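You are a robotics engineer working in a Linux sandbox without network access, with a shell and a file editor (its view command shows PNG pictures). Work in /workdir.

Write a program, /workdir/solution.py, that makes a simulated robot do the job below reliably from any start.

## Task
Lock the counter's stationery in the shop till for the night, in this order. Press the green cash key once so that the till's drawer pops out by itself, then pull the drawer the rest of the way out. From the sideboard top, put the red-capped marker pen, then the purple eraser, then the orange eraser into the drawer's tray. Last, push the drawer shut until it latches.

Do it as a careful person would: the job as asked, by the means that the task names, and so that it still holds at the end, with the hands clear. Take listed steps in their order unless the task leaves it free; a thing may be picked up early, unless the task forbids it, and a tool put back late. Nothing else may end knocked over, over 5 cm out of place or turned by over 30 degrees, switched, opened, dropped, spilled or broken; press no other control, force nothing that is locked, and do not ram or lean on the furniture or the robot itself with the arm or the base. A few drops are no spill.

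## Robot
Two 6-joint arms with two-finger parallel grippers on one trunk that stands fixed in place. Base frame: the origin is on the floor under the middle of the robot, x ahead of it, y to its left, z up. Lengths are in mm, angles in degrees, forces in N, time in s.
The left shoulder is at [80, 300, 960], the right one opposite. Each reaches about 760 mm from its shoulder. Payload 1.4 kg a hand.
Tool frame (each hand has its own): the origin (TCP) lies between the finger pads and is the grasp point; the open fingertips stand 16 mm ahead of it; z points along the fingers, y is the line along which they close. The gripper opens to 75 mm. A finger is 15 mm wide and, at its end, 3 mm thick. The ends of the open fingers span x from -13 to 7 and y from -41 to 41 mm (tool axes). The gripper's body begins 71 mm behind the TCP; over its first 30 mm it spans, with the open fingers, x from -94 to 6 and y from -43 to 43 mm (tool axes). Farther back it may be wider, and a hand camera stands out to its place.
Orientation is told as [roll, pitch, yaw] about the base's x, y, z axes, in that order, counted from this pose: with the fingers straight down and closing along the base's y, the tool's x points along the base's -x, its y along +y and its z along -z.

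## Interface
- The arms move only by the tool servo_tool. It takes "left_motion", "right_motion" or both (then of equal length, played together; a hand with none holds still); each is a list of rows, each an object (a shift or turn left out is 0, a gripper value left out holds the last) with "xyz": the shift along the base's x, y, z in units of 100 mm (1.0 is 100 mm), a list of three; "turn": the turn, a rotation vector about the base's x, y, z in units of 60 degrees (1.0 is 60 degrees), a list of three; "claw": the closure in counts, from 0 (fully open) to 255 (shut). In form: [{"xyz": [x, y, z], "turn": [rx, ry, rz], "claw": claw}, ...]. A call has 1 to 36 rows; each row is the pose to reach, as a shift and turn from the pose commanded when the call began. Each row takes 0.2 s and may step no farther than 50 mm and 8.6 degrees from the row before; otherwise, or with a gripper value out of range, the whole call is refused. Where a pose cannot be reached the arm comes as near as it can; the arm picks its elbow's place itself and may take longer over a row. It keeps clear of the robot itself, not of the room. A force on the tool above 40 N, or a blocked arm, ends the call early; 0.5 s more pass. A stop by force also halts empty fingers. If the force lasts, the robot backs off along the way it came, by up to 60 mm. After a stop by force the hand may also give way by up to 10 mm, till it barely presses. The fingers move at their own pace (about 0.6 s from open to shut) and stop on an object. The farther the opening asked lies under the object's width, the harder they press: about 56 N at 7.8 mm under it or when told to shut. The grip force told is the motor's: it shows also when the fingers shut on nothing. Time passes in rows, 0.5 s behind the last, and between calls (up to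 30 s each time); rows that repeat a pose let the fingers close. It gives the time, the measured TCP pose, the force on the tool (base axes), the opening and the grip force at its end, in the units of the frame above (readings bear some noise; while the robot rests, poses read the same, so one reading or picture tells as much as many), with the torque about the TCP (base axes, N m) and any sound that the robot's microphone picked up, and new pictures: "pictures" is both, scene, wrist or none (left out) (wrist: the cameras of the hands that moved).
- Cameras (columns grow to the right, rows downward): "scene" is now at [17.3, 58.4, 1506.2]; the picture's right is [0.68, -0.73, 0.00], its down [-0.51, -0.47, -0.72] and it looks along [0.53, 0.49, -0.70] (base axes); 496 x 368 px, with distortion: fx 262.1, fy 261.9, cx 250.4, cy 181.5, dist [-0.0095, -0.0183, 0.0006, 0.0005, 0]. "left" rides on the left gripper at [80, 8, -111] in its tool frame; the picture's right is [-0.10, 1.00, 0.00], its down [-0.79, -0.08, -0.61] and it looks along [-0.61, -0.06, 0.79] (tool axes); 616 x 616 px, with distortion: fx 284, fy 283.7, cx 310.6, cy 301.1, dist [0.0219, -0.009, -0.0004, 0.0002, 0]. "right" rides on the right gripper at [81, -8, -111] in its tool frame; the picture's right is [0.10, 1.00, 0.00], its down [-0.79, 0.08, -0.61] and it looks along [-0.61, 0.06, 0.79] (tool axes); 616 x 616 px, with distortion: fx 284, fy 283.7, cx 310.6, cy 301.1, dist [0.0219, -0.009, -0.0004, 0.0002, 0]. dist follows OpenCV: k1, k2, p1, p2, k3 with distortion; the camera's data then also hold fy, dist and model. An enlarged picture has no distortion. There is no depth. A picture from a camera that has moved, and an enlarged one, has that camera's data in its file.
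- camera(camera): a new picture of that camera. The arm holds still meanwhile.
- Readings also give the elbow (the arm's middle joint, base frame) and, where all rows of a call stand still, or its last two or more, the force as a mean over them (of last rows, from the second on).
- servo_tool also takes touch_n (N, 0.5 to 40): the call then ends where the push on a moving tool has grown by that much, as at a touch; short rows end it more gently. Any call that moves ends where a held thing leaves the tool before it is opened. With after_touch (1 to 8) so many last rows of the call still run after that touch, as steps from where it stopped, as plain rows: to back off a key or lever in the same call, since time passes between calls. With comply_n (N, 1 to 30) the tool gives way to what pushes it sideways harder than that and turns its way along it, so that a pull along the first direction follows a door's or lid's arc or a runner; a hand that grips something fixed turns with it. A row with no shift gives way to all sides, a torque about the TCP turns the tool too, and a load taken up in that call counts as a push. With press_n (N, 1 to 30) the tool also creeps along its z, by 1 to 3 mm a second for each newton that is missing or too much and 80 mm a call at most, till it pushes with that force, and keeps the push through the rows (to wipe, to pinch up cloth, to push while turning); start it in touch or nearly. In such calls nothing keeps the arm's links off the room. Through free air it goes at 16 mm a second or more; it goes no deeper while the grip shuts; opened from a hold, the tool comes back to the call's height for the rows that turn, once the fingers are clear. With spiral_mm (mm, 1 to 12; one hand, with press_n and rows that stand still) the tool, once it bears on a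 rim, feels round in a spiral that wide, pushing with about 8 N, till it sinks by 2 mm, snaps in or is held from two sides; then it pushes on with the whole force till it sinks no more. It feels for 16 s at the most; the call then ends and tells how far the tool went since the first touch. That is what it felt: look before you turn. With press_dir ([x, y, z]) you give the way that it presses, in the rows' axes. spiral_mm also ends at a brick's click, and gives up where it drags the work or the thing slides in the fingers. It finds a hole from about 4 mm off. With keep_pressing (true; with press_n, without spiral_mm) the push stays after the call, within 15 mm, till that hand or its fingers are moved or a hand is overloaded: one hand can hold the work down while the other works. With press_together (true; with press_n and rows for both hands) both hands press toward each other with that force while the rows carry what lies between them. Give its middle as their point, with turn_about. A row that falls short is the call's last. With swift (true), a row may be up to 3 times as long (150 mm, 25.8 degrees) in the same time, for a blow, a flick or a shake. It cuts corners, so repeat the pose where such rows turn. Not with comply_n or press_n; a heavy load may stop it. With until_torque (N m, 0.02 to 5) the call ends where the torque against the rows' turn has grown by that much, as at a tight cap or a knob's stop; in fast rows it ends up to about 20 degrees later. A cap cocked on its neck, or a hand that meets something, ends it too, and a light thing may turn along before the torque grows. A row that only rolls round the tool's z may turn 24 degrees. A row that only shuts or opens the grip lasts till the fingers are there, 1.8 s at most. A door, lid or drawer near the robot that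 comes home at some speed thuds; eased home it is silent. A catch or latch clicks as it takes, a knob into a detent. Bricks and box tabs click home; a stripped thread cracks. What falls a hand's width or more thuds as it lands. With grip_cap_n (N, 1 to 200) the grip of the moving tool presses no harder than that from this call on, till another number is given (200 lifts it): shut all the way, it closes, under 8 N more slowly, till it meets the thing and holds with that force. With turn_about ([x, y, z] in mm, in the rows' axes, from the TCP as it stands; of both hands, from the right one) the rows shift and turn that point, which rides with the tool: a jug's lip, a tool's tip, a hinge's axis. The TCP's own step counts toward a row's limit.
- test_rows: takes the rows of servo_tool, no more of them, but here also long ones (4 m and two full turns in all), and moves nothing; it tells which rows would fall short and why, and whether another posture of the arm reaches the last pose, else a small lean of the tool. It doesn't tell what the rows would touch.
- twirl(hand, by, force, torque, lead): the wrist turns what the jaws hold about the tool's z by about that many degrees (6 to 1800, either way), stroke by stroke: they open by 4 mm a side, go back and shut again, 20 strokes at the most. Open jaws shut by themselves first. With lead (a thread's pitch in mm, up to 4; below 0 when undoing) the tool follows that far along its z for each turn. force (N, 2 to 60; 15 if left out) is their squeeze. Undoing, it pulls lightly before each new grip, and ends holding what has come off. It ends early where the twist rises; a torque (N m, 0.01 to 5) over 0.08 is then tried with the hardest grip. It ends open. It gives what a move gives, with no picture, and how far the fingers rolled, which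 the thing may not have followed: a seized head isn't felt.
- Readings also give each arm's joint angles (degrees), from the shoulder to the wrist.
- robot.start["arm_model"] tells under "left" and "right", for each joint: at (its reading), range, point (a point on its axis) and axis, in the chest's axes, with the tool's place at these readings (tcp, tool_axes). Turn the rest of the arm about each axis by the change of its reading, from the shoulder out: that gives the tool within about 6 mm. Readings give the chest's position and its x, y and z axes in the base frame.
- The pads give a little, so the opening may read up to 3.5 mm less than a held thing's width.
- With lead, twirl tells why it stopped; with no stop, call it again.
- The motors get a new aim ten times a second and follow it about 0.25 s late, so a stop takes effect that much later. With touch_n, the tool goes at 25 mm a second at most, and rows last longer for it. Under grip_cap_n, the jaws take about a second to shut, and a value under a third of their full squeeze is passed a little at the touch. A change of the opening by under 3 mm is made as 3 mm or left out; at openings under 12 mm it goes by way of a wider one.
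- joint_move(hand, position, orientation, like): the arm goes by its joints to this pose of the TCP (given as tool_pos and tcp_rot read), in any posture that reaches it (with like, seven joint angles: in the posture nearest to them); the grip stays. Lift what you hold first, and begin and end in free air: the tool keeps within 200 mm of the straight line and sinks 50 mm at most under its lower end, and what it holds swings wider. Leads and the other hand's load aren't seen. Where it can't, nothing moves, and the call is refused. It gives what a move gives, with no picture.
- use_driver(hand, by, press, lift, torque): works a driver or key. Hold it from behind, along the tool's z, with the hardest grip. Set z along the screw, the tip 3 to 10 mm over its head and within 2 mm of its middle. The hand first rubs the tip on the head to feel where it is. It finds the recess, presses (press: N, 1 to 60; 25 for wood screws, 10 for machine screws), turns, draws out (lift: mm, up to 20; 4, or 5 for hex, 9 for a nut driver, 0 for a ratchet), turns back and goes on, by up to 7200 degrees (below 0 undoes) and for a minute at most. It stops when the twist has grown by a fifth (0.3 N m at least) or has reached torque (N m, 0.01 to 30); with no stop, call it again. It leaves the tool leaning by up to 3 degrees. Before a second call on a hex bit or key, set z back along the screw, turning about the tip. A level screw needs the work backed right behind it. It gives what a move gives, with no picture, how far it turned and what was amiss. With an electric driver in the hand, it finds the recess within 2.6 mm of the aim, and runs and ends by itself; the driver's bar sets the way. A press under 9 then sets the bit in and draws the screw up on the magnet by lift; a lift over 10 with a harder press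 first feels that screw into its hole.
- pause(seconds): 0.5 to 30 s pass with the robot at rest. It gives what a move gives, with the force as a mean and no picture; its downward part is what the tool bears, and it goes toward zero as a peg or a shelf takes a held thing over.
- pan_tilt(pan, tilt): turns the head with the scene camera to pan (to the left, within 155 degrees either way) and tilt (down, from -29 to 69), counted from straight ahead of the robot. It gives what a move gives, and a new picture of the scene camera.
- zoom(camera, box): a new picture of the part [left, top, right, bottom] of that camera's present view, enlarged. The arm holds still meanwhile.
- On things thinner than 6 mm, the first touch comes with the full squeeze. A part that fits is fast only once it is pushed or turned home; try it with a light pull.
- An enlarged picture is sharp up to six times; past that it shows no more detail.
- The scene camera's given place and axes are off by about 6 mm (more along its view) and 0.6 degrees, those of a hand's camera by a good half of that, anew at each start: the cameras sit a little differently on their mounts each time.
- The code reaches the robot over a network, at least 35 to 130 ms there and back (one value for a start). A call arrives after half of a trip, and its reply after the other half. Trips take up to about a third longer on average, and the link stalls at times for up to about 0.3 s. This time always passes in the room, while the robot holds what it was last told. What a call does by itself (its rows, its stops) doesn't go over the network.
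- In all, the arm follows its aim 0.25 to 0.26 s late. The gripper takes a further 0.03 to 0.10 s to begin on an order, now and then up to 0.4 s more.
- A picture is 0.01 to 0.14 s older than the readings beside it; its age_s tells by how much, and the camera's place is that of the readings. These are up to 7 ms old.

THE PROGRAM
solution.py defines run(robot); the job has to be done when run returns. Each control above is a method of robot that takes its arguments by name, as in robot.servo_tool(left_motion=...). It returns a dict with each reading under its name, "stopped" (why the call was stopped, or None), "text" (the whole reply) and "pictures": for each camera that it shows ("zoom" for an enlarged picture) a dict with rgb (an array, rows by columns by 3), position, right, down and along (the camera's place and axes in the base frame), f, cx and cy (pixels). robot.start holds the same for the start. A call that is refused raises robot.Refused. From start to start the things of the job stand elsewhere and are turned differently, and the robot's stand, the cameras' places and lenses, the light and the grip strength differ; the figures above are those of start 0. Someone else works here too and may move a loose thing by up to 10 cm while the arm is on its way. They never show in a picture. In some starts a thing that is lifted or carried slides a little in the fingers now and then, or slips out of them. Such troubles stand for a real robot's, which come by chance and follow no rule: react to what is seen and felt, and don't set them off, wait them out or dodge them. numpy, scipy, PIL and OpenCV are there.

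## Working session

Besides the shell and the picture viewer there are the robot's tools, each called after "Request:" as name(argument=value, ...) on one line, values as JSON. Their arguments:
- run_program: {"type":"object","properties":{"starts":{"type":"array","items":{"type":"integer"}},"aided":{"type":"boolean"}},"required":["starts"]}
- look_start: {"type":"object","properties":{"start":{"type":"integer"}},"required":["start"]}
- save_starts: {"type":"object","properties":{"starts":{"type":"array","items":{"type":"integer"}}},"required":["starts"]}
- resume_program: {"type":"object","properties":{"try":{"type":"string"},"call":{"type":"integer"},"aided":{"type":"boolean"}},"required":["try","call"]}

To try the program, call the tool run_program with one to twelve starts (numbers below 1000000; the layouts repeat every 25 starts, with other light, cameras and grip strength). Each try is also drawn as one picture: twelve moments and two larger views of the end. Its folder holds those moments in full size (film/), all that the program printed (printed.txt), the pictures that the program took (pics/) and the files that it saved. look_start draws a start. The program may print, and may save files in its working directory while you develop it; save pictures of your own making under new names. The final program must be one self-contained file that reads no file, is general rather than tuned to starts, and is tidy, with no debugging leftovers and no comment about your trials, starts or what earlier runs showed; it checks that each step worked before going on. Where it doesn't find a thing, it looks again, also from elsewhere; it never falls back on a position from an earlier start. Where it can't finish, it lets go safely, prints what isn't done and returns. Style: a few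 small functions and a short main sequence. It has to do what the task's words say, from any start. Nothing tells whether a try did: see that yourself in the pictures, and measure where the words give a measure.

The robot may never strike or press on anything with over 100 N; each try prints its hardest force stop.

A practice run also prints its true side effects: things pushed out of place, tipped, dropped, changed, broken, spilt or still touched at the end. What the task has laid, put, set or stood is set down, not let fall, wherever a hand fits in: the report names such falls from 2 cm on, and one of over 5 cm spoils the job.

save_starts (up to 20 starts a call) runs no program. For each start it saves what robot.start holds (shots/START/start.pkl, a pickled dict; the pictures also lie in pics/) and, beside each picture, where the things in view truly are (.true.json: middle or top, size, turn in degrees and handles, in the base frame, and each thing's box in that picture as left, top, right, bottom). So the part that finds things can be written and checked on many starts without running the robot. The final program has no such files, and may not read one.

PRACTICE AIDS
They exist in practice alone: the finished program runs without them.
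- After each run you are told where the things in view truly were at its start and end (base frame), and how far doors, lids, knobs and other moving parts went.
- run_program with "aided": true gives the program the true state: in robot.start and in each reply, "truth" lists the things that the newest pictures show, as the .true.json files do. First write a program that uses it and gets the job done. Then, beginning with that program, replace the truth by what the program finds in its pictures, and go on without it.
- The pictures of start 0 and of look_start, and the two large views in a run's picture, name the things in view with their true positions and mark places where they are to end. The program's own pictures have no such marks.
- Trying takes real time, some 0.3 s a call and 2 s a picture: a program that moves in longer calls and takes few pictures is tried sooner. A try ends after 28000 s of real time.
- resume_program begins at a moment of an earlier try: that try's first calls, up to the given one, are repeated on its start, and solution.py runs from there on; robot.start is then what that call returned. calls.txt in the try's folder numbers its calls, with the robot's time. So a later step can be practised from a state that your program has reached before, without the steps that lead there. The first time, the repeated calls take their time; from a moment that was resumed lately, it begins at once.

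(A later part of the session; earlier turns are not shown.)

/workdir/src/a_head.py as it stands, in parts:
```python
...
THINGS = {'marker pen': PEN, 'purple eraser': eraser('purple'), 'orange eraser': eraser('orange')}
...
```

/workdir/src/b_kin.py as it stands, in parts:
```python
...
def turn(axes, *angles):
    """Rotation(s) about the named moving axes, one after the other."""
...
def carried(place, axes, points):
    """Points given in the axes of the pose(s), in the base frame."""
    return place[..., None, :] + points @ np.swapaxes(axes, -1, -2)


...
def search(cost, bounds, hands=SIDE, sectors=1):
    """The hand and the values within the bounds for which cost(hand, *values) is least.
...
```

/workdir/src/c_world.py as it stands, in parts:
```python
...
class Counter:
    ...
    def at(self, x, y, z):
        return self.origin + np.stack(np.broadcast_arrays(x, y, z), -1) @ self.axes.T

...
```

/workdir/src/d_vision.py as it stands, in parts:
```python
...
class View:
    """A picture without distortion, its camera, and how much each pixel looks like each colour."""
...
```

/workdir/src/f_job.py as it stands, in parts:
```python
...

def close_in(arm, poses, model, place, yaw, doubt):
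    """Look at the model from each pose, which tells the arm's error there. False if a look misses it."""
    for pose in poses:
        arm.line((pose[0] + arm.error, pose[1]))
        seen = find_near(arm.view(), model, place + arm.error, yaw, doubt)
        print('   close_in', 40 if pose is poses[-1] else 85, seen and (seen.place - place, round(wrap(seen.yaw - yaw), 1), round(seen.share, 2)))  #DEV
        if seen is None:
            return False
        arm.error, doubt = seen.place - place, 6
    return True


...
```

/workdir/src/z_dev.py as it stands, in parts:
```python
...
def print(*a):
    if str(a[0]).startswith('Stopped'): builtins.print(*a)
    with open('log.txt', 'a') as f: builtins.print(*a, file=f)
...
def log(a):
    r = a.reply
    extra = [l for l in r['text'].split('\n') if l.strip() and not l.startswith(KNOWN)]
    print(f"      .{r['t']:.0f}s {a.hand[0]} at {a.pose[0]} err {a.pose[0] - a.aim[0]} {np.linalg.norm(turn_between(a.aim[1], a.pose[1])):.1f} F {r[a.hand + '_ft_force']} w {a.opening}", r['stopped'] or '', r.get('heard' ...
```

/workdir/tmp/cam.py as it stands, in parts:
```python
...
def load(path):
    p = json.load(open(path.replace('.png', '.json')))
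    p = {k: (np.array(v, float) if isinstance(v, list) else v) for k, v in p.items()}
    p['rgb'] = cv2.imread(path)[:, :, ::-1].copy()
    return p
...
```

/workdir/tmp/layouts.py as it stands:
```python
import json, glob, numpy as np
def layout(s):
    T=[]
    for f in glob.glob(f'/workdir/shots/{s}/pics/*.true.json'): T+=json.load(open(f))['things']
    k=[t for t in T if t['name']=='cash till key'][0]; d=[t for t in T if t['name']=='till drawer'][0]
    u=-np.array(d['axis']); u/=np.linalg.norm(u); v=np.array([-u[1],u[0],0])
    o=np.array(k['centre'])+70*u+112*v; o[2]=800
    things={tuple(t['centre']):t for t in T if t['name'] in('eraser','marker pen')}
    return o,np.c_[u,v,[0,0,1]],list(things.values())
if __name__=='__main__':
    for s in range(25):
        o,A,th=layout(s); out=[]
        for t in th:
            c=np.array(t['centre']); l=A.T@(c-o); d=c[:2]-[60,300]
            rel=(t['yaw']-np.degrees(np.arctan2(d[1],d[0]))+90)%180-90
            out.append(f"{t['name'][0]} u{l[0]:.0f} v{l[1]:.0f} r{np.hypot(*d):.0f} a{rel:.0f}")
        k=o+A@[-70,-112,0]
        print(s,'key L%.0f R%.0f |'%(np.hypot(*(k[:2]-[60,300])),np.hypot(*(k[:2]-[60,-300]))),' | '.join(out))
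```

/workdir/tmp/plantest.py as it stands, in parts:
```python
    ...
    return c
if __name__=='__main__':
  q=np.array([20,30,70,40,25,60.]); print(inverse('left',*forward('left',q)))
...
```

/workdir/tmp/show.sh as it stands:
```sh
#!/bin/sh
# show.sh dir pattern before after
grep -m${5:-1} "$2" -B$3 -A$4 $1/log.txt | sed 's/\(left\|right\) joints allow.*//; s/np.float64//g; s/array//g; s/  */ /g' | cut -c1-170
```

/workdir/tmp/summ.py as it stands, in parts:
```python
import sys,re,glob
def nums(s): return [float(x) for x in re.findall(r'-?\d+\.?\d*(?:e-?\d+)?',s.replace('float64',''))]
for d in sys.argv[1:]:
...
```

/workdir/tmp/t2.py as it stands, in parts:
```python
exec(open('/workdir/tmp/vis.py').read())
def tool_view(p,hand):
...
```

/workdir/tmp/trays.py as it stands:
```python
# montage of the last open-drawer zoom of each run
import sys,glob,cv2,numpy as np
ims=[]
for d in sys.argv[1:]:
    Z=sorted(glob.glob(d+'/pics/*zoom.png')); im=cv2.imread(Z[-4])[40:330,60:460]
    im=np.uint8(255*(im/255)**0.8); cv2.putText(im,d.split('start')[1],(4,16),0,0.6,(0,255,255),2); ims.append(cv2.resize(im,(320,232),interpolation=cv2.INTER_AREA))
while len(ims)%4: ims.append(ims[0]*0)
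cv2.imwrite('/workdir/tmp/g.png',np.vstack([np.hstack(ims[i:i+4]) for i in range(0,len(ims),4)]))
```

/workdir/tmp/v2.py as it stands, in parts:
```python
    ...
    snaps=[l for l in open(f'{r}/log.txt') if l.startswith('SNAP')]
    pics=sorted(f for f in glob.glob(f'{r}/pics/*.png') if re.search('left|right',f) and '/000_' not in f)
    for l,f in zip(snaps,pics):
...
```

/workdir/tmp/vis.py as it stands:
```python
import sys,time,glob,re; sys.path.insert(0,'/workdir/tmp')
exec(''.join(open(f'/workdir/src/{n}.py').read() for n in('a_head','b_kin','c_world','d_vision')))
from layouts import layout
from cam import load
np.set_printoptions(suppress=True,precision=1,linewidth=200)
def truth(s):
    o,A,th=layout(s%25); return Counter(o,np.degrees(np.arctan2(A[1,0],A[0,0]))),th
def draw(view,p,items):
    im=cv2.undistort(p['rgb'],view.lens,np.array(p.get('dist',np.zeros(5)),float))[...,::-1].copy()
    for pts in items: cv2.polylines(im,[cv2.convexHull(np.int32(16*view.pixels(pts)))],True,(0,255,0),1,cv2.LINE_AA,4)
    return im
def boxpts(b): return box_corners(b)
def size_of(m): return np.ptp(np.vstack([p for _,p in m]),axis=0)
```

Request:
run_program(starts=[310,311,312,313,314,315,316,317])

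```text
start 310: the program ran to its end; ended at 253 s after 178 calls; force stops 0; side effects: none; picture: runs/013_start310/film.png
truly, at the start (base frame, mm): cash till key middle [666.0, 197.0, 934.0], slid to -0.0 (shut 0.0, open 4.0); till drawer middle [598.0, 287.0, 832.0], slid to 0.0 (shut 0.0, open 150.0); marker pen middle [316.0, 438.0, 809.0], turned -51.0 degrees; eraser middle [369.0, 537.0, 806.0], turned -89.0 degrees; eraser middle [433.0, 466.0, 806.0], turned 57.0 degrees; coin middle [297.0, 495.0, 801.0], turned -45.0 degrees; fifty pence till key middle [547.0, 315.0, 934.0], slid to -0.0 (shut 0.0, open 4.0); one pound fifty till key middle [587.0, 276.0, 934.0], slid to -0.0 (shut 0.0, open 4.0); clear till key middle [626.0, 236.0, 934.0], slid to -0.0 (shut 0.0, open 4.0); shop till middle [636.0, 325.0, 902.0], turned -45.0 degrees; cash box lid middle [430.0, 670.0, 876.0], turned to -0.0 degrees (shut 0.0, open 105.0); cash box middle [431.0, 672.0, 826.0], turned -45.0 degrees; top sideboard drawer middle [263.0, 631.0, 630.0], slid to 0.0 (shut 0.0, open 308.0)
truly, at the end (base frame, mm): cash till key middle [666.0, 197.0, 934.0], slid to -0.0 (shut 0.0, open 4.0); till drawer middle [598.0, 287.0, 832.0], slid to -0.0 (shut 0.0, open 150.0); eraser middle [485.0, 312.0, 822.0], turned 49.0 degrees; floral cotton square middle [95.0, 855.0, 801.0], its own corners [[-120.0, 859.0, 801.0], [76.0, 656.0, 803.0], [290.0, 848.0, 801.0], [94.0, 1051.0, 803.0]], 100% lying open
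truly, parts that move: cash till key slides from 0 (shut) to 4 (open) mm: -0 at the start, -0 to 3.5 on the way, -0 at the end; till drawer slides from 0 (shut) to 150 (open) mm: 0 at the start, 0 to 150 on the way, -0 at the end; fifty pence till key slides from 0 (shut) to 4 (open) mm: -0 at the start, -0 to -0 on the way, -0 at the end; one pound fifty till key slides from 0 (shut) to 4 (open) mm: -0 at the start, -0 to -0 on the way, -0 at the end; clear till key slides from 0 (shut) to 4 (open) mm: -0 at the start, -0 to -0 on the way, -0 at the end; cash box lid turns from 0 (shut) to 105 (open) degrees: -0 at the start, -0 to -0 on the way, -0 at the end; top sideboard drawer slides from 0 (shut) to 308 (open) mm: 0 at the start, 0 to 0 on the way, 0 at the end; cash box key turns from 0 (shut) to 90 (open) degrees: 0 at the start, 0 to 0 on the way, 0 at the end

start 311: the program ran to its end; ended at 272 s after 187 calls; force stops 0; side effects: none; picture: runs/013_start311/film.png
truly, at the start (base frame, mm): cash till key middle [737.0, 126.0, 934.0], slid to -0.0 (shut 0.0, open 4.0); till drawer middle [669.0, 216.0, 832.0], slid to 0.0 (shut 0.0, open 150.0); marker pen middle [389.0, 397.0, 809.0], turned 62.0 degrees; eraser middle [465.0, 369.0, 806.0], turned -76.0 degrees; eraser middle [504.0, 436.0, 806.0], turned -58.0 degrees; coin middle [368.0, 424.0, 801.0], turned -45.0 degrees; twenty pence till key middle [578.0, 284.0, 934.0], slid to -0.0 (shut 0.0, open 4.0); fifty pence till key middle [618.0, 245.0, 934.0], slid to -0.0 (shut 0.0, open 4.0); one pound fifty till key middle [658.0, 205.0, 934.0], slid to -0.0 (shut 0.0, open 4.0); cash box lid middle [500.0, 599.0, 876.0], turned to -0.0 degrees (shut 0.0, open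 105.0); cash box middle [502.0, 601.0, 826.0], turned -45.0 degrees; clear till key middle [697.0, 165.0, 934.0], slid to -0.0 (shut 0.0, open 4.0); shop till middle [707.0, 255.0, 902.0], turned -45.0 degrees; top sideboard drawer middle [334.0, 560.0, 630.0], slid to 0.0 (shut 0.0, open 308.0); shop till plug middle [670.0, 600.0, 1000.0], turned -45.0 degrees; shop till cord middle [781.0, 456.0, 818.0]
truly, at the end (base frame, mm): cash till key middle [737.0, 126.0, 934.0], slid to -0.0 (shut 0.0, open 4.0); till drawer middle [669.0, 216.0, 832.0], slid to -0.0 (shut 0.0, open 150.0); marker pen middle [573.0, 197.0, 824.0], turned -51.0 degrees; eraser middle [608.0, 218.0, 822.0], turned -46.0 degrees; floral cotton square middle [166.0, 785.0, 801.0], its own corners [[-49.0, 788.0, 801.0], [147.0, 585.0, 803.0], [360.0, 777.0, 801.0], [165.0, 980.0, 803.0]], 100% lying open
truly, parts that move: cash till key slides from 0 (shut) to 4 (open) mm: -0 at the start, -0 to 3.6 on the way, -0 at the end; till drawer slides from 0 (shut) to 150 (open) mm: 0 at the start, 0 to 150 on the way, -0 at the end; twenty pence till key slides from 0 (shut) to 4 (open) mm: -0 at the start, -0 to -0 on the way, -0 at the end; fifty pence till key slides from 0 (shut) to 4 (open) mm: -0 at the start, -0 to -0 on the way, -0 at the end; one pound fifty till key slides from 0 (shut) to 4 (open) mm: -0 at the start, -0 to -0 on the way, -0 at the end; cash box lid turns from 0 (shut) to 105 (open) degrees: -0 at the start, -0 to -0 on the way, -0 at the end; clear till key slides from 0 (shut) to 4 (open) mm: -0 at the start, -0 to -0 on the way, -0 at the end; top sideboard drawer slides from 0 (shut) to 308 (open) mm: 0 at the start, 0 to 0 on the way, 0 at the end

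start 312: the program ran to its end; ended at 311 s after 186 calls; force stops 0; side effects: none; picture: runs/013_start312/film.png
truly, at the start (base frame, mm): cash till key middle [710.0, -232.0, 934.0], slid to -0.0 (shut 0.0, open 4.0); till drawer middle [726.0, -120.0, 832.0], slid to 0.0 (shut 0.0, open 150.0); marker pen middle [640.0, 254.0, 809.0], turned -121.0 degrees; till coin tray top [667.0, -120.0, 816.0], turned -90.0 degrees; eraser middle [631.0, 130.0, 806.0], turned -165.0 degrees; eraser middle [716.0, 150.0, 806.0], turned 88.0 degrees; coin middle [660.0, 240.0, 801.0], turned -90.0 degrees; clear till key middle [710.0, -176.0, 934.0], slid to -0.0 (shut 0.0, open 4.0); one pound fifty till key middle [710.0, -120.0, 934.0], slid to -0.0 (shut 0.0, open 4.0); fifty pence till key middle [710.0, -64.0, 934.0], slid to -0.0 (shut 0.0, open 4.0); bag of carded red buttons middle [620.0, -625.0, 765.0], turned -86.0 degrees; top sideboard drawer middle [732.0, 360.0, 630.0], slid to 0.0 (shut 0.0, open 308.0); twenty pence till key middle [710.0, -8.0, 934.0], slid to -0.0 (shut 0.0, open 4.0)
truly, at the end (base frame, mm): cash till key middle [710.0, -232.0, 934.0], slid to -0.0 (shut 0.0, open 4.0); till drawer middle [726.0, -120.0, 832.0], slid to -0.0 (shut 0.0, open 150.0); marker pen middle [661.0, -66.0, 825.0], turned 89.0 degrees; eraser middle [690.0, -59.0, 822.0], turned 91.0 degrees
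truly, parts that move: cash till key slides from 0 (shut) to 4 (open) mm: -0 at the start, -0 to 4 on the way, -0 at the end; till drawer slides from 0 (shut) to 150 (open) mm: 0 at the start, 0 to 150 on the way, -0 at the end; clear till key slides from 0 (shut) to 4 (open) mm: -0 at the start, -0 to -0 on the way, -0 at the end; one pound fifty till key slides from 0 (shut) to 4 (open) mm: -0 at the start, -0 to -0 on the way, -0 at the end; fifty pence till key slides from 0 (shut) to 4 (open) mm: -0 at the start, -0 to -0 on the way, -0 at the end; top sideboard drawer slides from 0 (shut) to 308 (open) mm: 0 at the start, 0 to 0 on the way, 0 at the end; twenty pence till key slides from 0 (shut) to 4 (open) mm: -0 at the start, -0 to -0 on the way, -0 at the end; cash box key turns from 0 (shut) to 90 (open) degrees: 0 at the start, 0 to 0 on the way, 0 at the end

start 313: the program ran to its end; ended at 296 s after 187 calls; force stops 0; side effects: none; picture: runs/013_start313/film.png
truly, at the start (base frame, mm): cash till key middle [610.0, -332.0, 934.0], slid to -0.0 (shut 0.0, open 4.0); till drawer middle [626.0, -220.0, 832.0], slid to 0.0 (shut 0.0, open 150.0); marker pen middle [538.0, 153.0, 809.0], turned -109.0 degrees; eraser middle [530.0, 32.0, 806.0], turned 62.0 degrees; eraser middle [587.0, -1.0, 806.0], turned -108.0 degrees; coin middle [560.0, 140.0, 801.0], turned -90.0 degrees; bag of carded red buttons middle [520.0, -725.0, 765.0], turned -86.0 degrees; bag of carded blue buttons middle [455.0, -825.0, 765.0], turned -95.0 degrees; top sideboard drawer middle [632.0, 260.0, 630.0], slid to 0.0 (shut 0.0, open 308.0); floral cotton square middle [672.0, 537.0, 801.0], its own corners [[522.0, 692.0, 801.0], [518.0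, 410.0, 803.0], [804.0, 394.0, 801.0], [810.0, 677.0, 803.0]], 100% lying open; cash box lid middle [778.0, 170.0, 876.0], turned to -0.0 degrees (shut 0.0, open 105.0); cash box middle [780.0, 170.0, 826.0], turned -90.0 degrees; bag of carded green buttons middle [442.0, -965.0, 765.0], turned -76.0 degrees
truly, at the end (base frame, mm): cash till key middle [610.0, -332.0, 934.0], slid to -0.0 (shut 0.0, open 4.0); till drawer middle [626.0, -220.0, 832.0], slid to -0.0 (shut 0.0, open 150.0); marker pen middle [551.0, -162.0, 825.0], turned 91.0 degrees; eraser middle [588.0, -154.0, 822.0], turned -90.0 degrees
truly, parts that move: cash till key slides from 0 (shut) to 4 (open) mm: -0 at the start, -0 to 4 on the way, -0 at the end; till drawer slides from 0 (shut) to 150 (open) mm: 0 at the start, 0 to 150 on the way, -0 at the end; top sideboard drawer slides from 0 (shut) to 308 (open) mm: 0 at the start, 0 to 0 on the way, 0 at the end; cash box lid turns from 0 (shut) to 105 (open) degrees: -0 at the start, -0 to -0 on the way, -0 at the end; clear till key slides from 0 (shut) to 4 (open) mm: -0 at the start, -0 to -0 on the way, -0 at the end; one pound fifty till key slides from 0 (shut) to 4 (open) mm: -0 at the start, -0 to -0 on the way, -0 at the end; sealer timer dial turns from 0 (shut) to 150 (open) degrees: 0 at the start, 0 to 0 on the way, 0 at the end; fifty pence till key slides from 0 (shut) to 4 (open) mm: -0 at the start, -0 to -0 on the way, -0 at the end

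start 314: the program ran to its end; ended at 313 s after 197 calls; force stops 0; side effects: none; picture: runs/013_start314/film.png
truly, at the start (base frame, mm): cash till key middle [710.0, -232.0, 934.0], slid to -0.0 (shut 0.0, open 4.0); till drawer middle [726.0, -120.0, 832.0], slid to 0.0 (shut 0.0, open 150.0); marker pen middle [647.0, 307.0, 809.0], turned 45.0 degrees; eraser middle [607.0, 189.0, 806.0], turned 111.0 degrees; eraser middle [751.0, 163.0, 806.0], turned -60.0 degrees; coin middle [660.0, 240.0, 801.0], turned -90.0 degrees; clear till key middle [710.0, -176.0, 934.0], slid to -0.0 (shut 0.0, open 4.0); one pound fifty till key middle [710.0, -120.0, 934.0], slid to -0.0 (shut 0.0, open 4.0); fifty pence till key middle [710.0, -64.0, 934.0], slid to -0.0 (shut 0.0, open 4.0); bag of carded red buttons middle [620.0, -625.0, 765.0], turned -86.0 degrees; top sideboard drawer middle [732.0, 360.0, 630.0], slid to 0.0 (shut 0.0, open 308.0); twenty pence till key middle [710.0, -8.0, 934.0], slid to -0.0 (shut 0.0, open 4.0)
truly, at the end (base frame, mm): cash till key middle [710.0, -232.0, 934.0], slid to -0.0 (shut 0.0, open 4.0); till drawer middle [726.0, -120.0, 832.0], slid to -0.0 (shut 0.0, open 150.0); marker pen middle [654.0, -80.0, 824.0], turned -88.0 degrees; eraser middle [703.0, -30.0, 822.0], turned -83.0 degrees
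truly, parts that move: cash till key slides from 0 (shut) to 4 (open) mm: -0 at the start, -0 to 4 on the way, -0 at the end; till drawer slides from 0 (shut) to 150 (open) mm: 0 at the start, 0 to 150 on the way, -0 at the end; clear till key slides from 0 (shut) to 4 (open) mm: -0 at the start, -0 to -0 on the way, -0 at the end; one pound fifty till key slides from 0 (shut) to 4 (open) mm: -0 at the start, -0 to -0 on the way, -0 at the end; fifty pence till key slides from 0 (shut) to 4 (open) mm: -0 at the start, -0 to -0 on the way, -0 at the end; top sideboard drawer slides from 0 (shut) to 308 (open) mm: 0 at the start, 0 to 0 on the way, 0 at the end; twenty pence till key slides from 0 (shut) to 4 (open) mm: -0 at the start, -0 to -0 on the way, -0 at the end; cash box key turns from 0 (shut) to 90 (open) degrees: 0 at the start, 0 to 0 on the way, 0 at the end

start 315: the program ran to its end; ended at 363 s after 242 calls; force stops 0; side effects: none; picture: runs/013_start315/film.png
truly, at the start (base frame, mm): cash till key middle [737.0, 197.0, 934.0], slid to -0.0 (shut 0.0, open 4.0); till drawer middle [669.0, 287.0, 832.0], slid to 0.0 (shut 0.0, open 150.0); marker pen middle [397.0, 466.0, 809.0], turned -112.0 degrees; eraser middle [479.0, 400.0, 806.0], turned -137.0 degrees; eraser middle [558.0, 482.0, 806.0], turned 117.0 degrees; twenty pence till key middle [578.0, 355.0, 934.0], slid to -0.0 (shut 0.0, open 4.0); coin middle [368.0, 495.0, 801.0], turned -45.0 degrees; fifty pence till key middle [618.0, 315.0, 934.0], slid to -0.0 (shut 0.0, open 4.0); one pound fifty till key middle [658.0, 276.0, 934.0], slid to -0.0 (shut 0.0, open 4.0); clear till key middle [697.0, 236.0, 934.0], slid to -0.0 (shut 0.0, open 4.0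); shop till middle [707.0, 325.0, 902.0], turned -45.0 degrees; cash box lid middle [500.0, 670.0, 876.0], turned to -0.0 degrees (shut 0.0, open 105.0); cash box middle [502.0, 672.0, 826.0], turned -45.0 degrees; top sideboard drawer middle [334.0, 631.0, 630.0], slid to 0.0 (shut 0.0, open 308.0)
truly, at the end (base frame, mm): cash till key middle [737.0, 197.0, 934.0], slid to -0.0 (shut 0.0, open 4.0); till drawer middle [669.0, 287.0, 832.0], slid to 0.0 (shut 0.0, open 150.0); marker pen middle [604.0, 257.0, 825.0], turned 128.0 degrees; till coin tray top [627.0, 245.0, 816.0], turned -45.0 degrees; eraser middle [623.0, 275.0, 822.0], turned 127.0 degrees
truly, parts that move: cash till key slides from 0 (shut) to 4 (open) mm: -0 at the start, -0 to 3.5 on the way, -0 at the end; till drawer slides from 0 (shut) to 150 (open) mm: 0 at the start, 0 to 150 on the way, 0 at the end; twenty pence till key slides from 0 (shut) to 4 (open) mm: -0 at the start, -0 to -0 on the way, -0 at the end; fifty pence till key slides from 0 (shut) to 4 (open) mm: -0 at the start, -0 to -0 on the way, -0 at the end; one pound fifty till key slides from 0 (shut) to 4 (open) mm: -0 at the start, -0 to -0 on the way, -0 at the end; clear till key slides from 0 (shut) to 4 (open) mm: -0 at the start, -0 to -0 on the way, -0 at the end; cash box lid turns from 0 (shut) to 105 (open) degrees: -0 at the start, -0 to -0 on the way, -0 at the end; top sideboard drawer slides from 0 (shut) to 308 (open) mm: 0 at the start, 0 to 0 on the way, 0 at the end

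start 316: the program ran to its end; ended at 290 s after 194 calls; force stops 0; side effects: none; picture: runs/013_start316/film.png
truly, at the start (base frame, mm): cash till key middle [610.0, -232.0, 934.0], slid to -0.0 (shut 0.0, open 4.0); till drawer middle [626.0, -120.0, 832.0], slid to 0.0 (shut 0.0, open 150.0); marker pen middle [538.0, 206.0, 809.0], turned -15.0 degrees; eraser middle [533.0, 136.0, 806.0], turned -155.0 degrees; eraser middle [610.0, 99.0, 806.0], turned 104.0 degrees; coin middle [560.0, 240.0, 801.0], turned -90.0 degrees; clear till key middle [610.0, -176.0, 934.0], slid to -0.0 (shut 0.0, open 4.0); one pound fifty till key middle [610.0, -120.0, 934.0], slid to -0.0 (shut 0.0, open 4.0); fifty pence till key middle [610.0, -64.0, 934.0], slid to -0.0 (shut 0.0, open 4.0); top sideboard drawer middle [632.0, 360.0, 630.0], slid to 0.0 (shut 0.0, open 308.0); bag of carded red buttons middle [520.0, -625.0, 765.0], turned -86.0 degrees; twenty pence till key middle [610.0, -8.0, 934.0], slid to -0.0 (shut 0.0, open 4.0); shop till middle [680.0, -120.0, 902.0], turned -90.0 degrees; cash box lid middle [778.0, 270.0, 876.0], turned to -0.0 degrees (shut 0.0, open 105.0); cash box middle [780.0, 270.0, 826.0], turned -90.0 degrees; floral cotton square middle [672.0, 637.0, 801.0], its own corners [[522.0, 792.0, 801.0], [518.0, 510.0, 803.0], [804.0, 494.0, 801.0], [810.0, 777.0, 803.0]], 100% lying open
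truly, at the end (base frame, mm): cash till key middle [610.0, -232.0, 934.0], slid to -0.0 (shut 0.0, open 4.0); till drawer middle [626.0, -120.0, 832.0], slid to -0.0 (shut 0.0, open 150.0); marker pen middle [551.0, -101.0, 824.0], turned -96.0 degrees; eraser middle [594.0, -25.0, 822.0], turned 94.0 degrees
truly, parts that move: cash till key slides from 0 (shut) to 4 (open) mm: -0 at the start, -0 to 4 on the way, -0 at the end; till drawer slides from 0 (shut) to 150 (open) mm: 0 at the start, 0 to 150 on the way, -0 at the end; clear till key slides from 0 (shut) to 4 (open) mm: -0 at the start, -0 to -0 on the way, -0 at the end; one pound fifty till key slides from 0 (shut) to 4 (open) mm: -0 at the start, -0 to -0 on the way, -0 at the end; fifty pence till key slides from 0 (shut) to 4 (open) mm: -0 at the start, -0 to -0 on the way, -0 at the end; top sideboard drawer slides from 0 (shut) to 308 (open) mm: 0 at the start, 0 to 0 on the way, 0 at the end; twenty pence till key slides from 0 (shut) to 4 (open) mm: -0 at the start, -0 to -0 on the way, -0 at the end; cash box lid turns from 0 (shut) to 105 (open) degrees: -0 at the start, -0 to -0 on the way, -0 at the end

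start 317: the program ran to its end; ended at 302 s after 189 calls; force stops 0; side effects: none; picture: runs/013_start317/film.png
truly, at the start (base frame, mm): cash till key middle [660.0, -282.0, 934.0], slid to -0.0 (shut 0.0, open 4.0); till drawer middle [676.0, -170.0, 832.0], slid to 0.0 (shut 0.0, open 150.0); marker pen middle [629.0, 213.0, 809.0], turned -13.0 degrees; till coin tray top [617.0, -170.0, 816.0], turned -90.0 degrees; eraser middle [571.0, 110.0, 806.0], turned -79.0 degrees; eraser middle [656.0, 127.0, 806.0], turned 160.0 degrees; coin middle [610.0, 190.0, 801.0], turned -90.0 degrees; clear till key middle [660.0, -226.0, 934.0], slid to -0.0 (shut 0.0, open 4.0); one pound fifty till key middle [660.0, -170.0, 934.0], slid to -0.0 (shut 0.0, open 4.0); fifty pence till key middle [660.0, -114.0, 934.0], slid to -0.0 (shut 0.0, open 4.0); twenty pence till key middle [660.0, -58.0, 934.0], slid to -0.0 (shut 0.0, open 4.0); top sideboard drawer middle [682.0, 310.0, 630.0], slid to 0.0 (shut 0.0, open 308.0); shop till middle [730.0, -170.0, 902.0], turned -90.0 degrees; bag of carded red buttons middle [570.0, -675.0, 765.0], turned -86.0 degrees; cash box lid middle [828.0, 220.0, 876.0], turned to -0.0 degrees (shut 0.0, open 105.0); floral cotton square middle [722.0, 587.0, 801.0], its own corners [[572.0, 742.0, 801.0], [568.0, 460.0, 803.0], [854.0, 444.0, 801.0], [860.0, 727.0, 803.0]], 100% lying open
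truly, at the end (base frame, mm): cash till key middle [660.0, -282.0, 934.0], slid to -0.0 (shut 0.0, open 4.0); till drawer middle [676.0, -170.0, 832.0], slid to -0.0 (shut 0.0, open 150.0); marker pen middle [598.0, -126.0, 825.0], turned -93.0 degrees; till coin tray top [617.0, -170.0, 816.0], turned -90.0 degrees; eraser middle [643.0, -92.0, 822.0], turned 93.0 degrees
truly, parts that move: cash till key slides from 0 (shut) to 4 (open) mm: -0 at the start, -0 to 4 on the way, -0 at the end; till drawer slides from 0 (shut) to 150 (open) mm: 0 at the start, 0 to 150 on the way, -0 at the end; clear till key slides from 0 (shut) to 4 (open) mm: -0 at the start, -0 to -0 on the way, -0 at the end; one pound fifty till key slides from 0 (shut) to 4 (open) mm: -0 at the start, -0 to -0 on the way, -0 at the end; fifty pence till key slides from 0 (shut) to 4 (open) mm: -0 at the start, -0 to -0 on the way, -0 at the end; twenty pence till key slides from 0 (shut) to 4 (open) mm: -0 at the start, -0 to -0 on the way, -0 at the end; top sideboard drawer slides from 0 (shut) to 308 (open) mm: 0 at the start, 0 to 0 on the way, 0 at the end; cash box lid turns from 0 (shut) to 105 (open) degrees: -0 at the start, -0 to -0 on the way, -0 at the end
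```

```bash
cd /workdir; python3 tmp/summ.py runs/013_*; python3 tmp/trays.py runs/013_*
```

```text
013_start310 D-2 252s key c0.8 e(-8,2,-5)s0.5 pr1T D101 PULL w16 D149
 mar l c1.3 h-50>-50 t12>12 e(-1,-0,-2)s0.8 t1 w16 L-1 D143 d(-1,-2)z25 s0.7
 pur l c2.0 h85>-40 t41>36 e(-7,-7,-4)s0.8 t5 w21 L-3 D143 d(2,-4)z22 s0.9
 ora l c0.7 h57>46 t21>21 e(-7,-6,-5)s0.9 t4 w21 L1 D141 d(2,1)z22 s0.8
 PUSH 3T D-2
013_start311 D-2 272s key c1.5 e(-3,24,7)s0.9 | c1.4 e(0,1,5)s1.0 pr1T D100 PULL w16 D148
 mar l c1.3 h61>-52 t15>15 e(-4,2,4)s0.9 t-3 w16 L-1 D142 d(0,18)z25 s0.7
 pur l c1.2 h-76>-41 t28>33 e(6,-13,-2)s0.5 t2 w21 L4 D142 d(5,9)z22 s0.9
 ora l c3.7 h36>44 t46>36 e(-1,4,7)s0.9 t-2 w61 tr!0.21 L-1 D141 d(4,8)z22 s0.9
 PUSH 2T D-2
013_start312 D0 310s key c0.8 e(18,1,6)s0.9 | c0.9 e(2,1,3)s0.9 pr-1T D103 PULL w16 D150
 mar l c3.5 h53>-92 t46>48 e(-10,4,-7)s0.8 t6 w16 L7 D150 d(1,5)z25 s0.8
 pur l c4.5 h14>-26 t36>48 det7.3 e(-7,3,-3)s0.8 t3 w21 L6 D150 d(3,0)z22 s0.9
 ora l c6.0 h-4>-1 t52>44 det10.7 e(-4,5,-2)s0.8 t2 w61 L-0 D149 d(3,2)z22 s0.9
 PUSH 8T D0
013_start313 D-1 296s key c0.6 e(-12,12,10)s1.0 | c0.5 e(0,-1,10)s1.0 pr-4T D101 PULL w16 D149
 mar l c1.9 h67>-94 t42>43 e(10,-0,-1)s0.9 t1 w16 L2 D149 d(3,8)z25 s0.8
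 pur r c2.8 h65>0 t24>23 e(2,-2,8)s0.9 t-2 w21 L-3 D146 d(3,-2)z22 s0.9
 ora l c6.0 h-93>-92 t48>34 det4.8 e(4,-4,2)s0.7 t3 w21 L4 D146 d(3,-3)z22 s0.8
 PUSH -7T D-1
013_start314 D-1 313s key c0.9 e(-6,12,13)s1.0 | c0.9 e(0,-2,13)s1.0 pr-1T D101 PULL w16 D148
 mar l c2.9 h43>-92 t45>48 e(-0,0,13)s0.9 t-5 w15 L4 D140 d(5,-8)z25 s0.8
 pur l c5.6 h-69>-29 t33>52 det6.7 e(20,2,26)s0.8 t-18 w21 L7 D139 d(14,1)z22 s0.9
 ora l c9.6 h-45>-86 t53>38 det13.2 e(17,4,40)s0.6 t-17 w21 L-4 D133 d(23,6)z22 s0.9
 PUSH 0T D-1
013_start315 D0 363s key c1.3 e(-4,7,2)s1.0 pr3T D103 PULL w16 D151
 mar l c1.3 h67>-53 t15>15 e(-8,-10,-0)s0.9 t1 w16 L-0 D145 d(4,5)z25 s0.8
 pur l c3.2 h38>-43 t34>34 e(-1,-3,-4)s0.8 t7 w21 L3 D145 d(6,10)z22 s0.9
 ora l c6.8 h98>-50 t5>15 det4.9 e(-7,-9,-3)s0.9 t15 w0 D145 d(247,206)z6 s0.9
 ora l c7.1 h-55>-48 t19>11 det5.0 e(-4,-9,-0)s0.8 t5 w21 L3 D145 d(141,273)z6 s0.9
 ora l c2.1 h75>-47 t18>13 NONE40 D145 d(215,239)z6 s0.9
 ora l c2.3 h67>-54 t25>13 e(-9,-7,1)s0.9 t1 w21 L-1 D145 d(4,8)z22 s0.9
 PUSH 4T D0
013_start316 D-1 290s key c0.5 e(10,4,1)s0.9 | c0.5 e(2,2,2)s1.0 pr-0T D101 PULL w16 D149
 mar l c1.4 h-15>-97 t30>31 e(16,-9,12)s0.9 t-7 w15 L-0 D143 d(8,-28)z25 s0.7
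 pur r c1.7 h24>84 t45>36 e(3,4,6)s0.6 t2 w21 L-5 D141 d(5,-1)z22 s1.0
 ora l c3.7 h-73>-88 t40>26 e(-3,-10,12)s0.7 t-6 w21 L-1 D140 d(10,4)z22 s0.9
 PUSH 1T D-1
013_start317 D-1 302s key c0.7 e(-2,13,4)s1.0 | c0.7 e(-0,-0,5)s1.0 pr-0T D102 PULL w16 D149
 mar l c2.4 h-15>-94 t43>44 e(-1,-5,-1)s0.8 t-0 w16 L3 D148 d(-1,2)z25 s0.7
 pur l c3.8 h-85>-88 t41>52 e(0,-8,0)s0.6 t2 w21 L5 D148 d(1,-0)z22 s0.9
 ora l c3.3 h-19>-92 t37>31 e(3,-3,-1)s0.9 t2 w21 L3 D148 d(4,10)z22 s0.9
 PUSH -4T D-1
```

View /workdir/tmp/g.png

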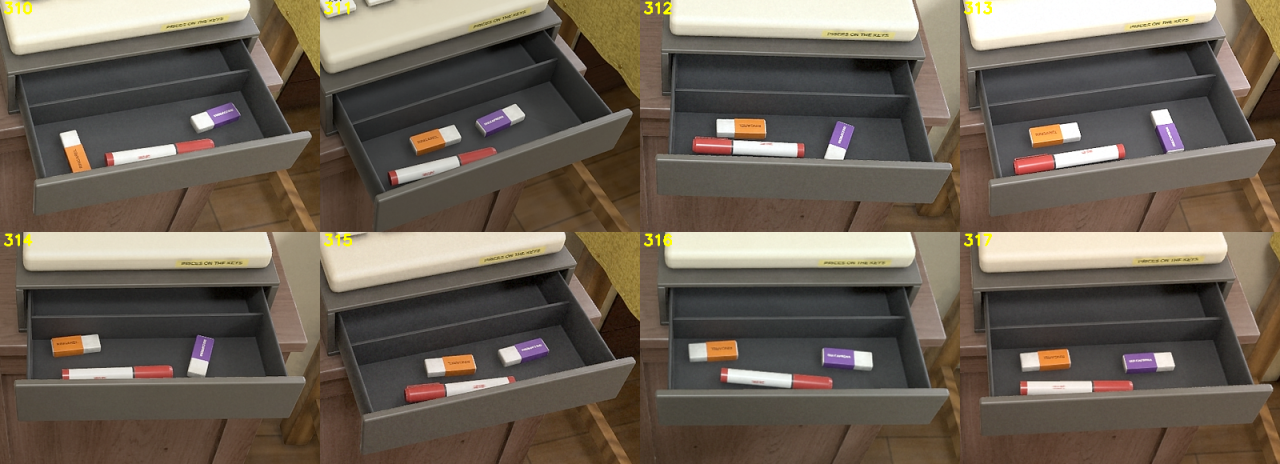

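```bash
cd /workdir; cat > tmp/fits.py <<'E'
# overlay of the wrist fits of one run: python3 tmp/fits.py runs/DIR [first last]
exec(open('/workdir/tmp/vis.py').read())
def nums(s): return [float(x) for x in re.findall(r'-?\d+\.?\d*(?:e-?\d+)?',s.replace('float64',''))]
def looks(d):
    F=[f for f in sorted(glob.glob(d+'/pics/*.png')) if re.search(r'(left|right).png',f) and '000_' not in f]; at={}; name=None; out=[]; prior={}; hand=None
    for l in open(d+'/log.txt'):
        s=l.strip()
        if s.startswith('seen'): v=nums(s); at[' '.join(s.split()[1:3])]=(np.array(v[5:8]),v[3])
        elif s.startswith('CARRY'): name=' '.join(s.split()[1:3])
        elif s.startswith('LOOK'): F.pop(0)
        elif s.startswith('close_in'):
            f=F.pop(0); v=nums(s); hand=f[-8:]
            if name: out.append((f,name,*at[name],prior.get(hand,np.zeros(3)),None if 'None' in s else v[1:]))
            if 'None' not in s: prior[hand]=np.array(v[1:4])*([1,1,1] if name else [0,0,1])
    return out
if __name__=='__main__':
  ims=[]; L=looks(sys.argv[1])
  for f,name,place,yaw,prior,v in (L[int(sys.argv[2]):int(sys.argv[3])] if sys.argv[2:] else L):
    p=load(f); w=View(p); print(f[-12:],name,prior,v)
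    im=draw(w,{**p,'rgb':np.uint8(255*(p['rgb']/255)**0.7)},[carried(place+v[:3],turn('Z',yaw+v[3]),q) for _,q in THINGS[name].model] if v else [])
    ims.append(cv2.resize(im[90:290,210:410],None,fx=1.6,fy=1.6))
  while len(ims)%4: ims.append(ims[0]*0)
  cv2.imwrite('/workdir/tmp/g.png',np.vstack([np.hstack(ims[i:i+4]) for i in range(0,len(ims),4)]))
E
python3 tmp/fits.py runs/013_start314 2 6; tmp/show.sh runs/013_start314 "touched -17.[0-9]* .* width 21" 16 1 2 | tail -20
```

```text
118_left.png purple eraser [-0.2  0.2 12.6] [12.3, 3.0, 17.2, -0.0, 0.83]
120_left.png purple eraser [12.3  3.  17.2] [20.3, 2.4, 25.9, -0.6, 0.75]
163_left.png orange eraser [20.3  2.4 25.9] [14.5, 4.3, 25.5, -1.3, 0.8]
165_left.png orange eraser [14.5  4.3 25.5] [16.7, 4.4, 39.5, -2.0, 0.62]
 close_in 40 (([20.3, 2.4, 25.9]), (-0.6), (0.75))
 .173s l at [613.3 192. 886.1] err [-2.2 -0.3 4.9] 0.5 F [-14.0, 0.5, -2.6] w 58.3 
 .174s l at [623.8 187.9 860.1] err [1.1 1.9 5. ] 0.5 F [4.8, -0.4, 1.4] w 58.3 
 .175s l at [623.4 187. 854.6] err [0.8 2.2 3.5] 0.3 F [3.2, -0.3, 1.9] w 58.3 
 .176s l at [622.2 187. 845.9] err [-0.6 2.8 -1.2] 0.5 F [3.9, -0.1, 1.0] w 58.3 
 .176s l at [623.6 185.8 846. ] err [-0.2 2.3 2.9] 0.2 F [-2.7, 0.4, 1.1] w 58.3 
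 .178s l at [622.8 186.2 837. ] err [-1. 2.7 -2.1] 0.5 F [-6.5, 0.9, -1.0] w 58.3 
 .178s l at [623.4 185.1 837.1] err [-0.9 1.8 2. ] 0.3 F [-3.6, 0.9, 0.0] w 58.3 
 .179s l at [623.7 185. 829.2] err [-0.6 1.7 -1.9] 0.5 F [5.4, -0.7, 0.4] w 58.3 
 .180s l at [624.6 184.7 827.5] err [0.3 0.8 0.4] 0.3 F [8.9, 0.0, 2.2] w 58.1 
 .181s l at [624.9 185.1 827.1] err [0.6 1.2 4. ] 0.3 F [11.2, 0.1, 3.2] w 58.1 
 .182s l at [624.6 185.1 826.7] err [0.3 1.2 7.6] 0.3 F [12.0, 0.9, 4.3] w 58.1 
 .182s l at [624.2 185.4 826.1] err [-0.1 1.5 11. ] 0.3 F [-0.5, 1.0, 4.0] w 58.1 
 .183s l at [624.5 185.3 826. ] err [ 0.2 1.4 14.9] 0.2 F [8.2, 0.6, 6.4] w 58.1 
 .184s l at [623.9 185.4 825.7] err [-0.4 1.5 18.6] 0.4 F [8.1, 0.5, 6.2] w 58.3 
 .185s l at [624.5 184.5 825.4] err [ 0.2 0.6 18.3] 0.8 F [-9.9, 2.7, 2.8] w 21.1 
 touched -17.72355002615552 [ 0.8 -1.4 -18. ] width 21.1
 .187s l at [613.1 190.8 889.2] err [ 0.5 -3.2 -1. ] 0.4 F [12.0, -1.0, 1.1] w 21.1 
```

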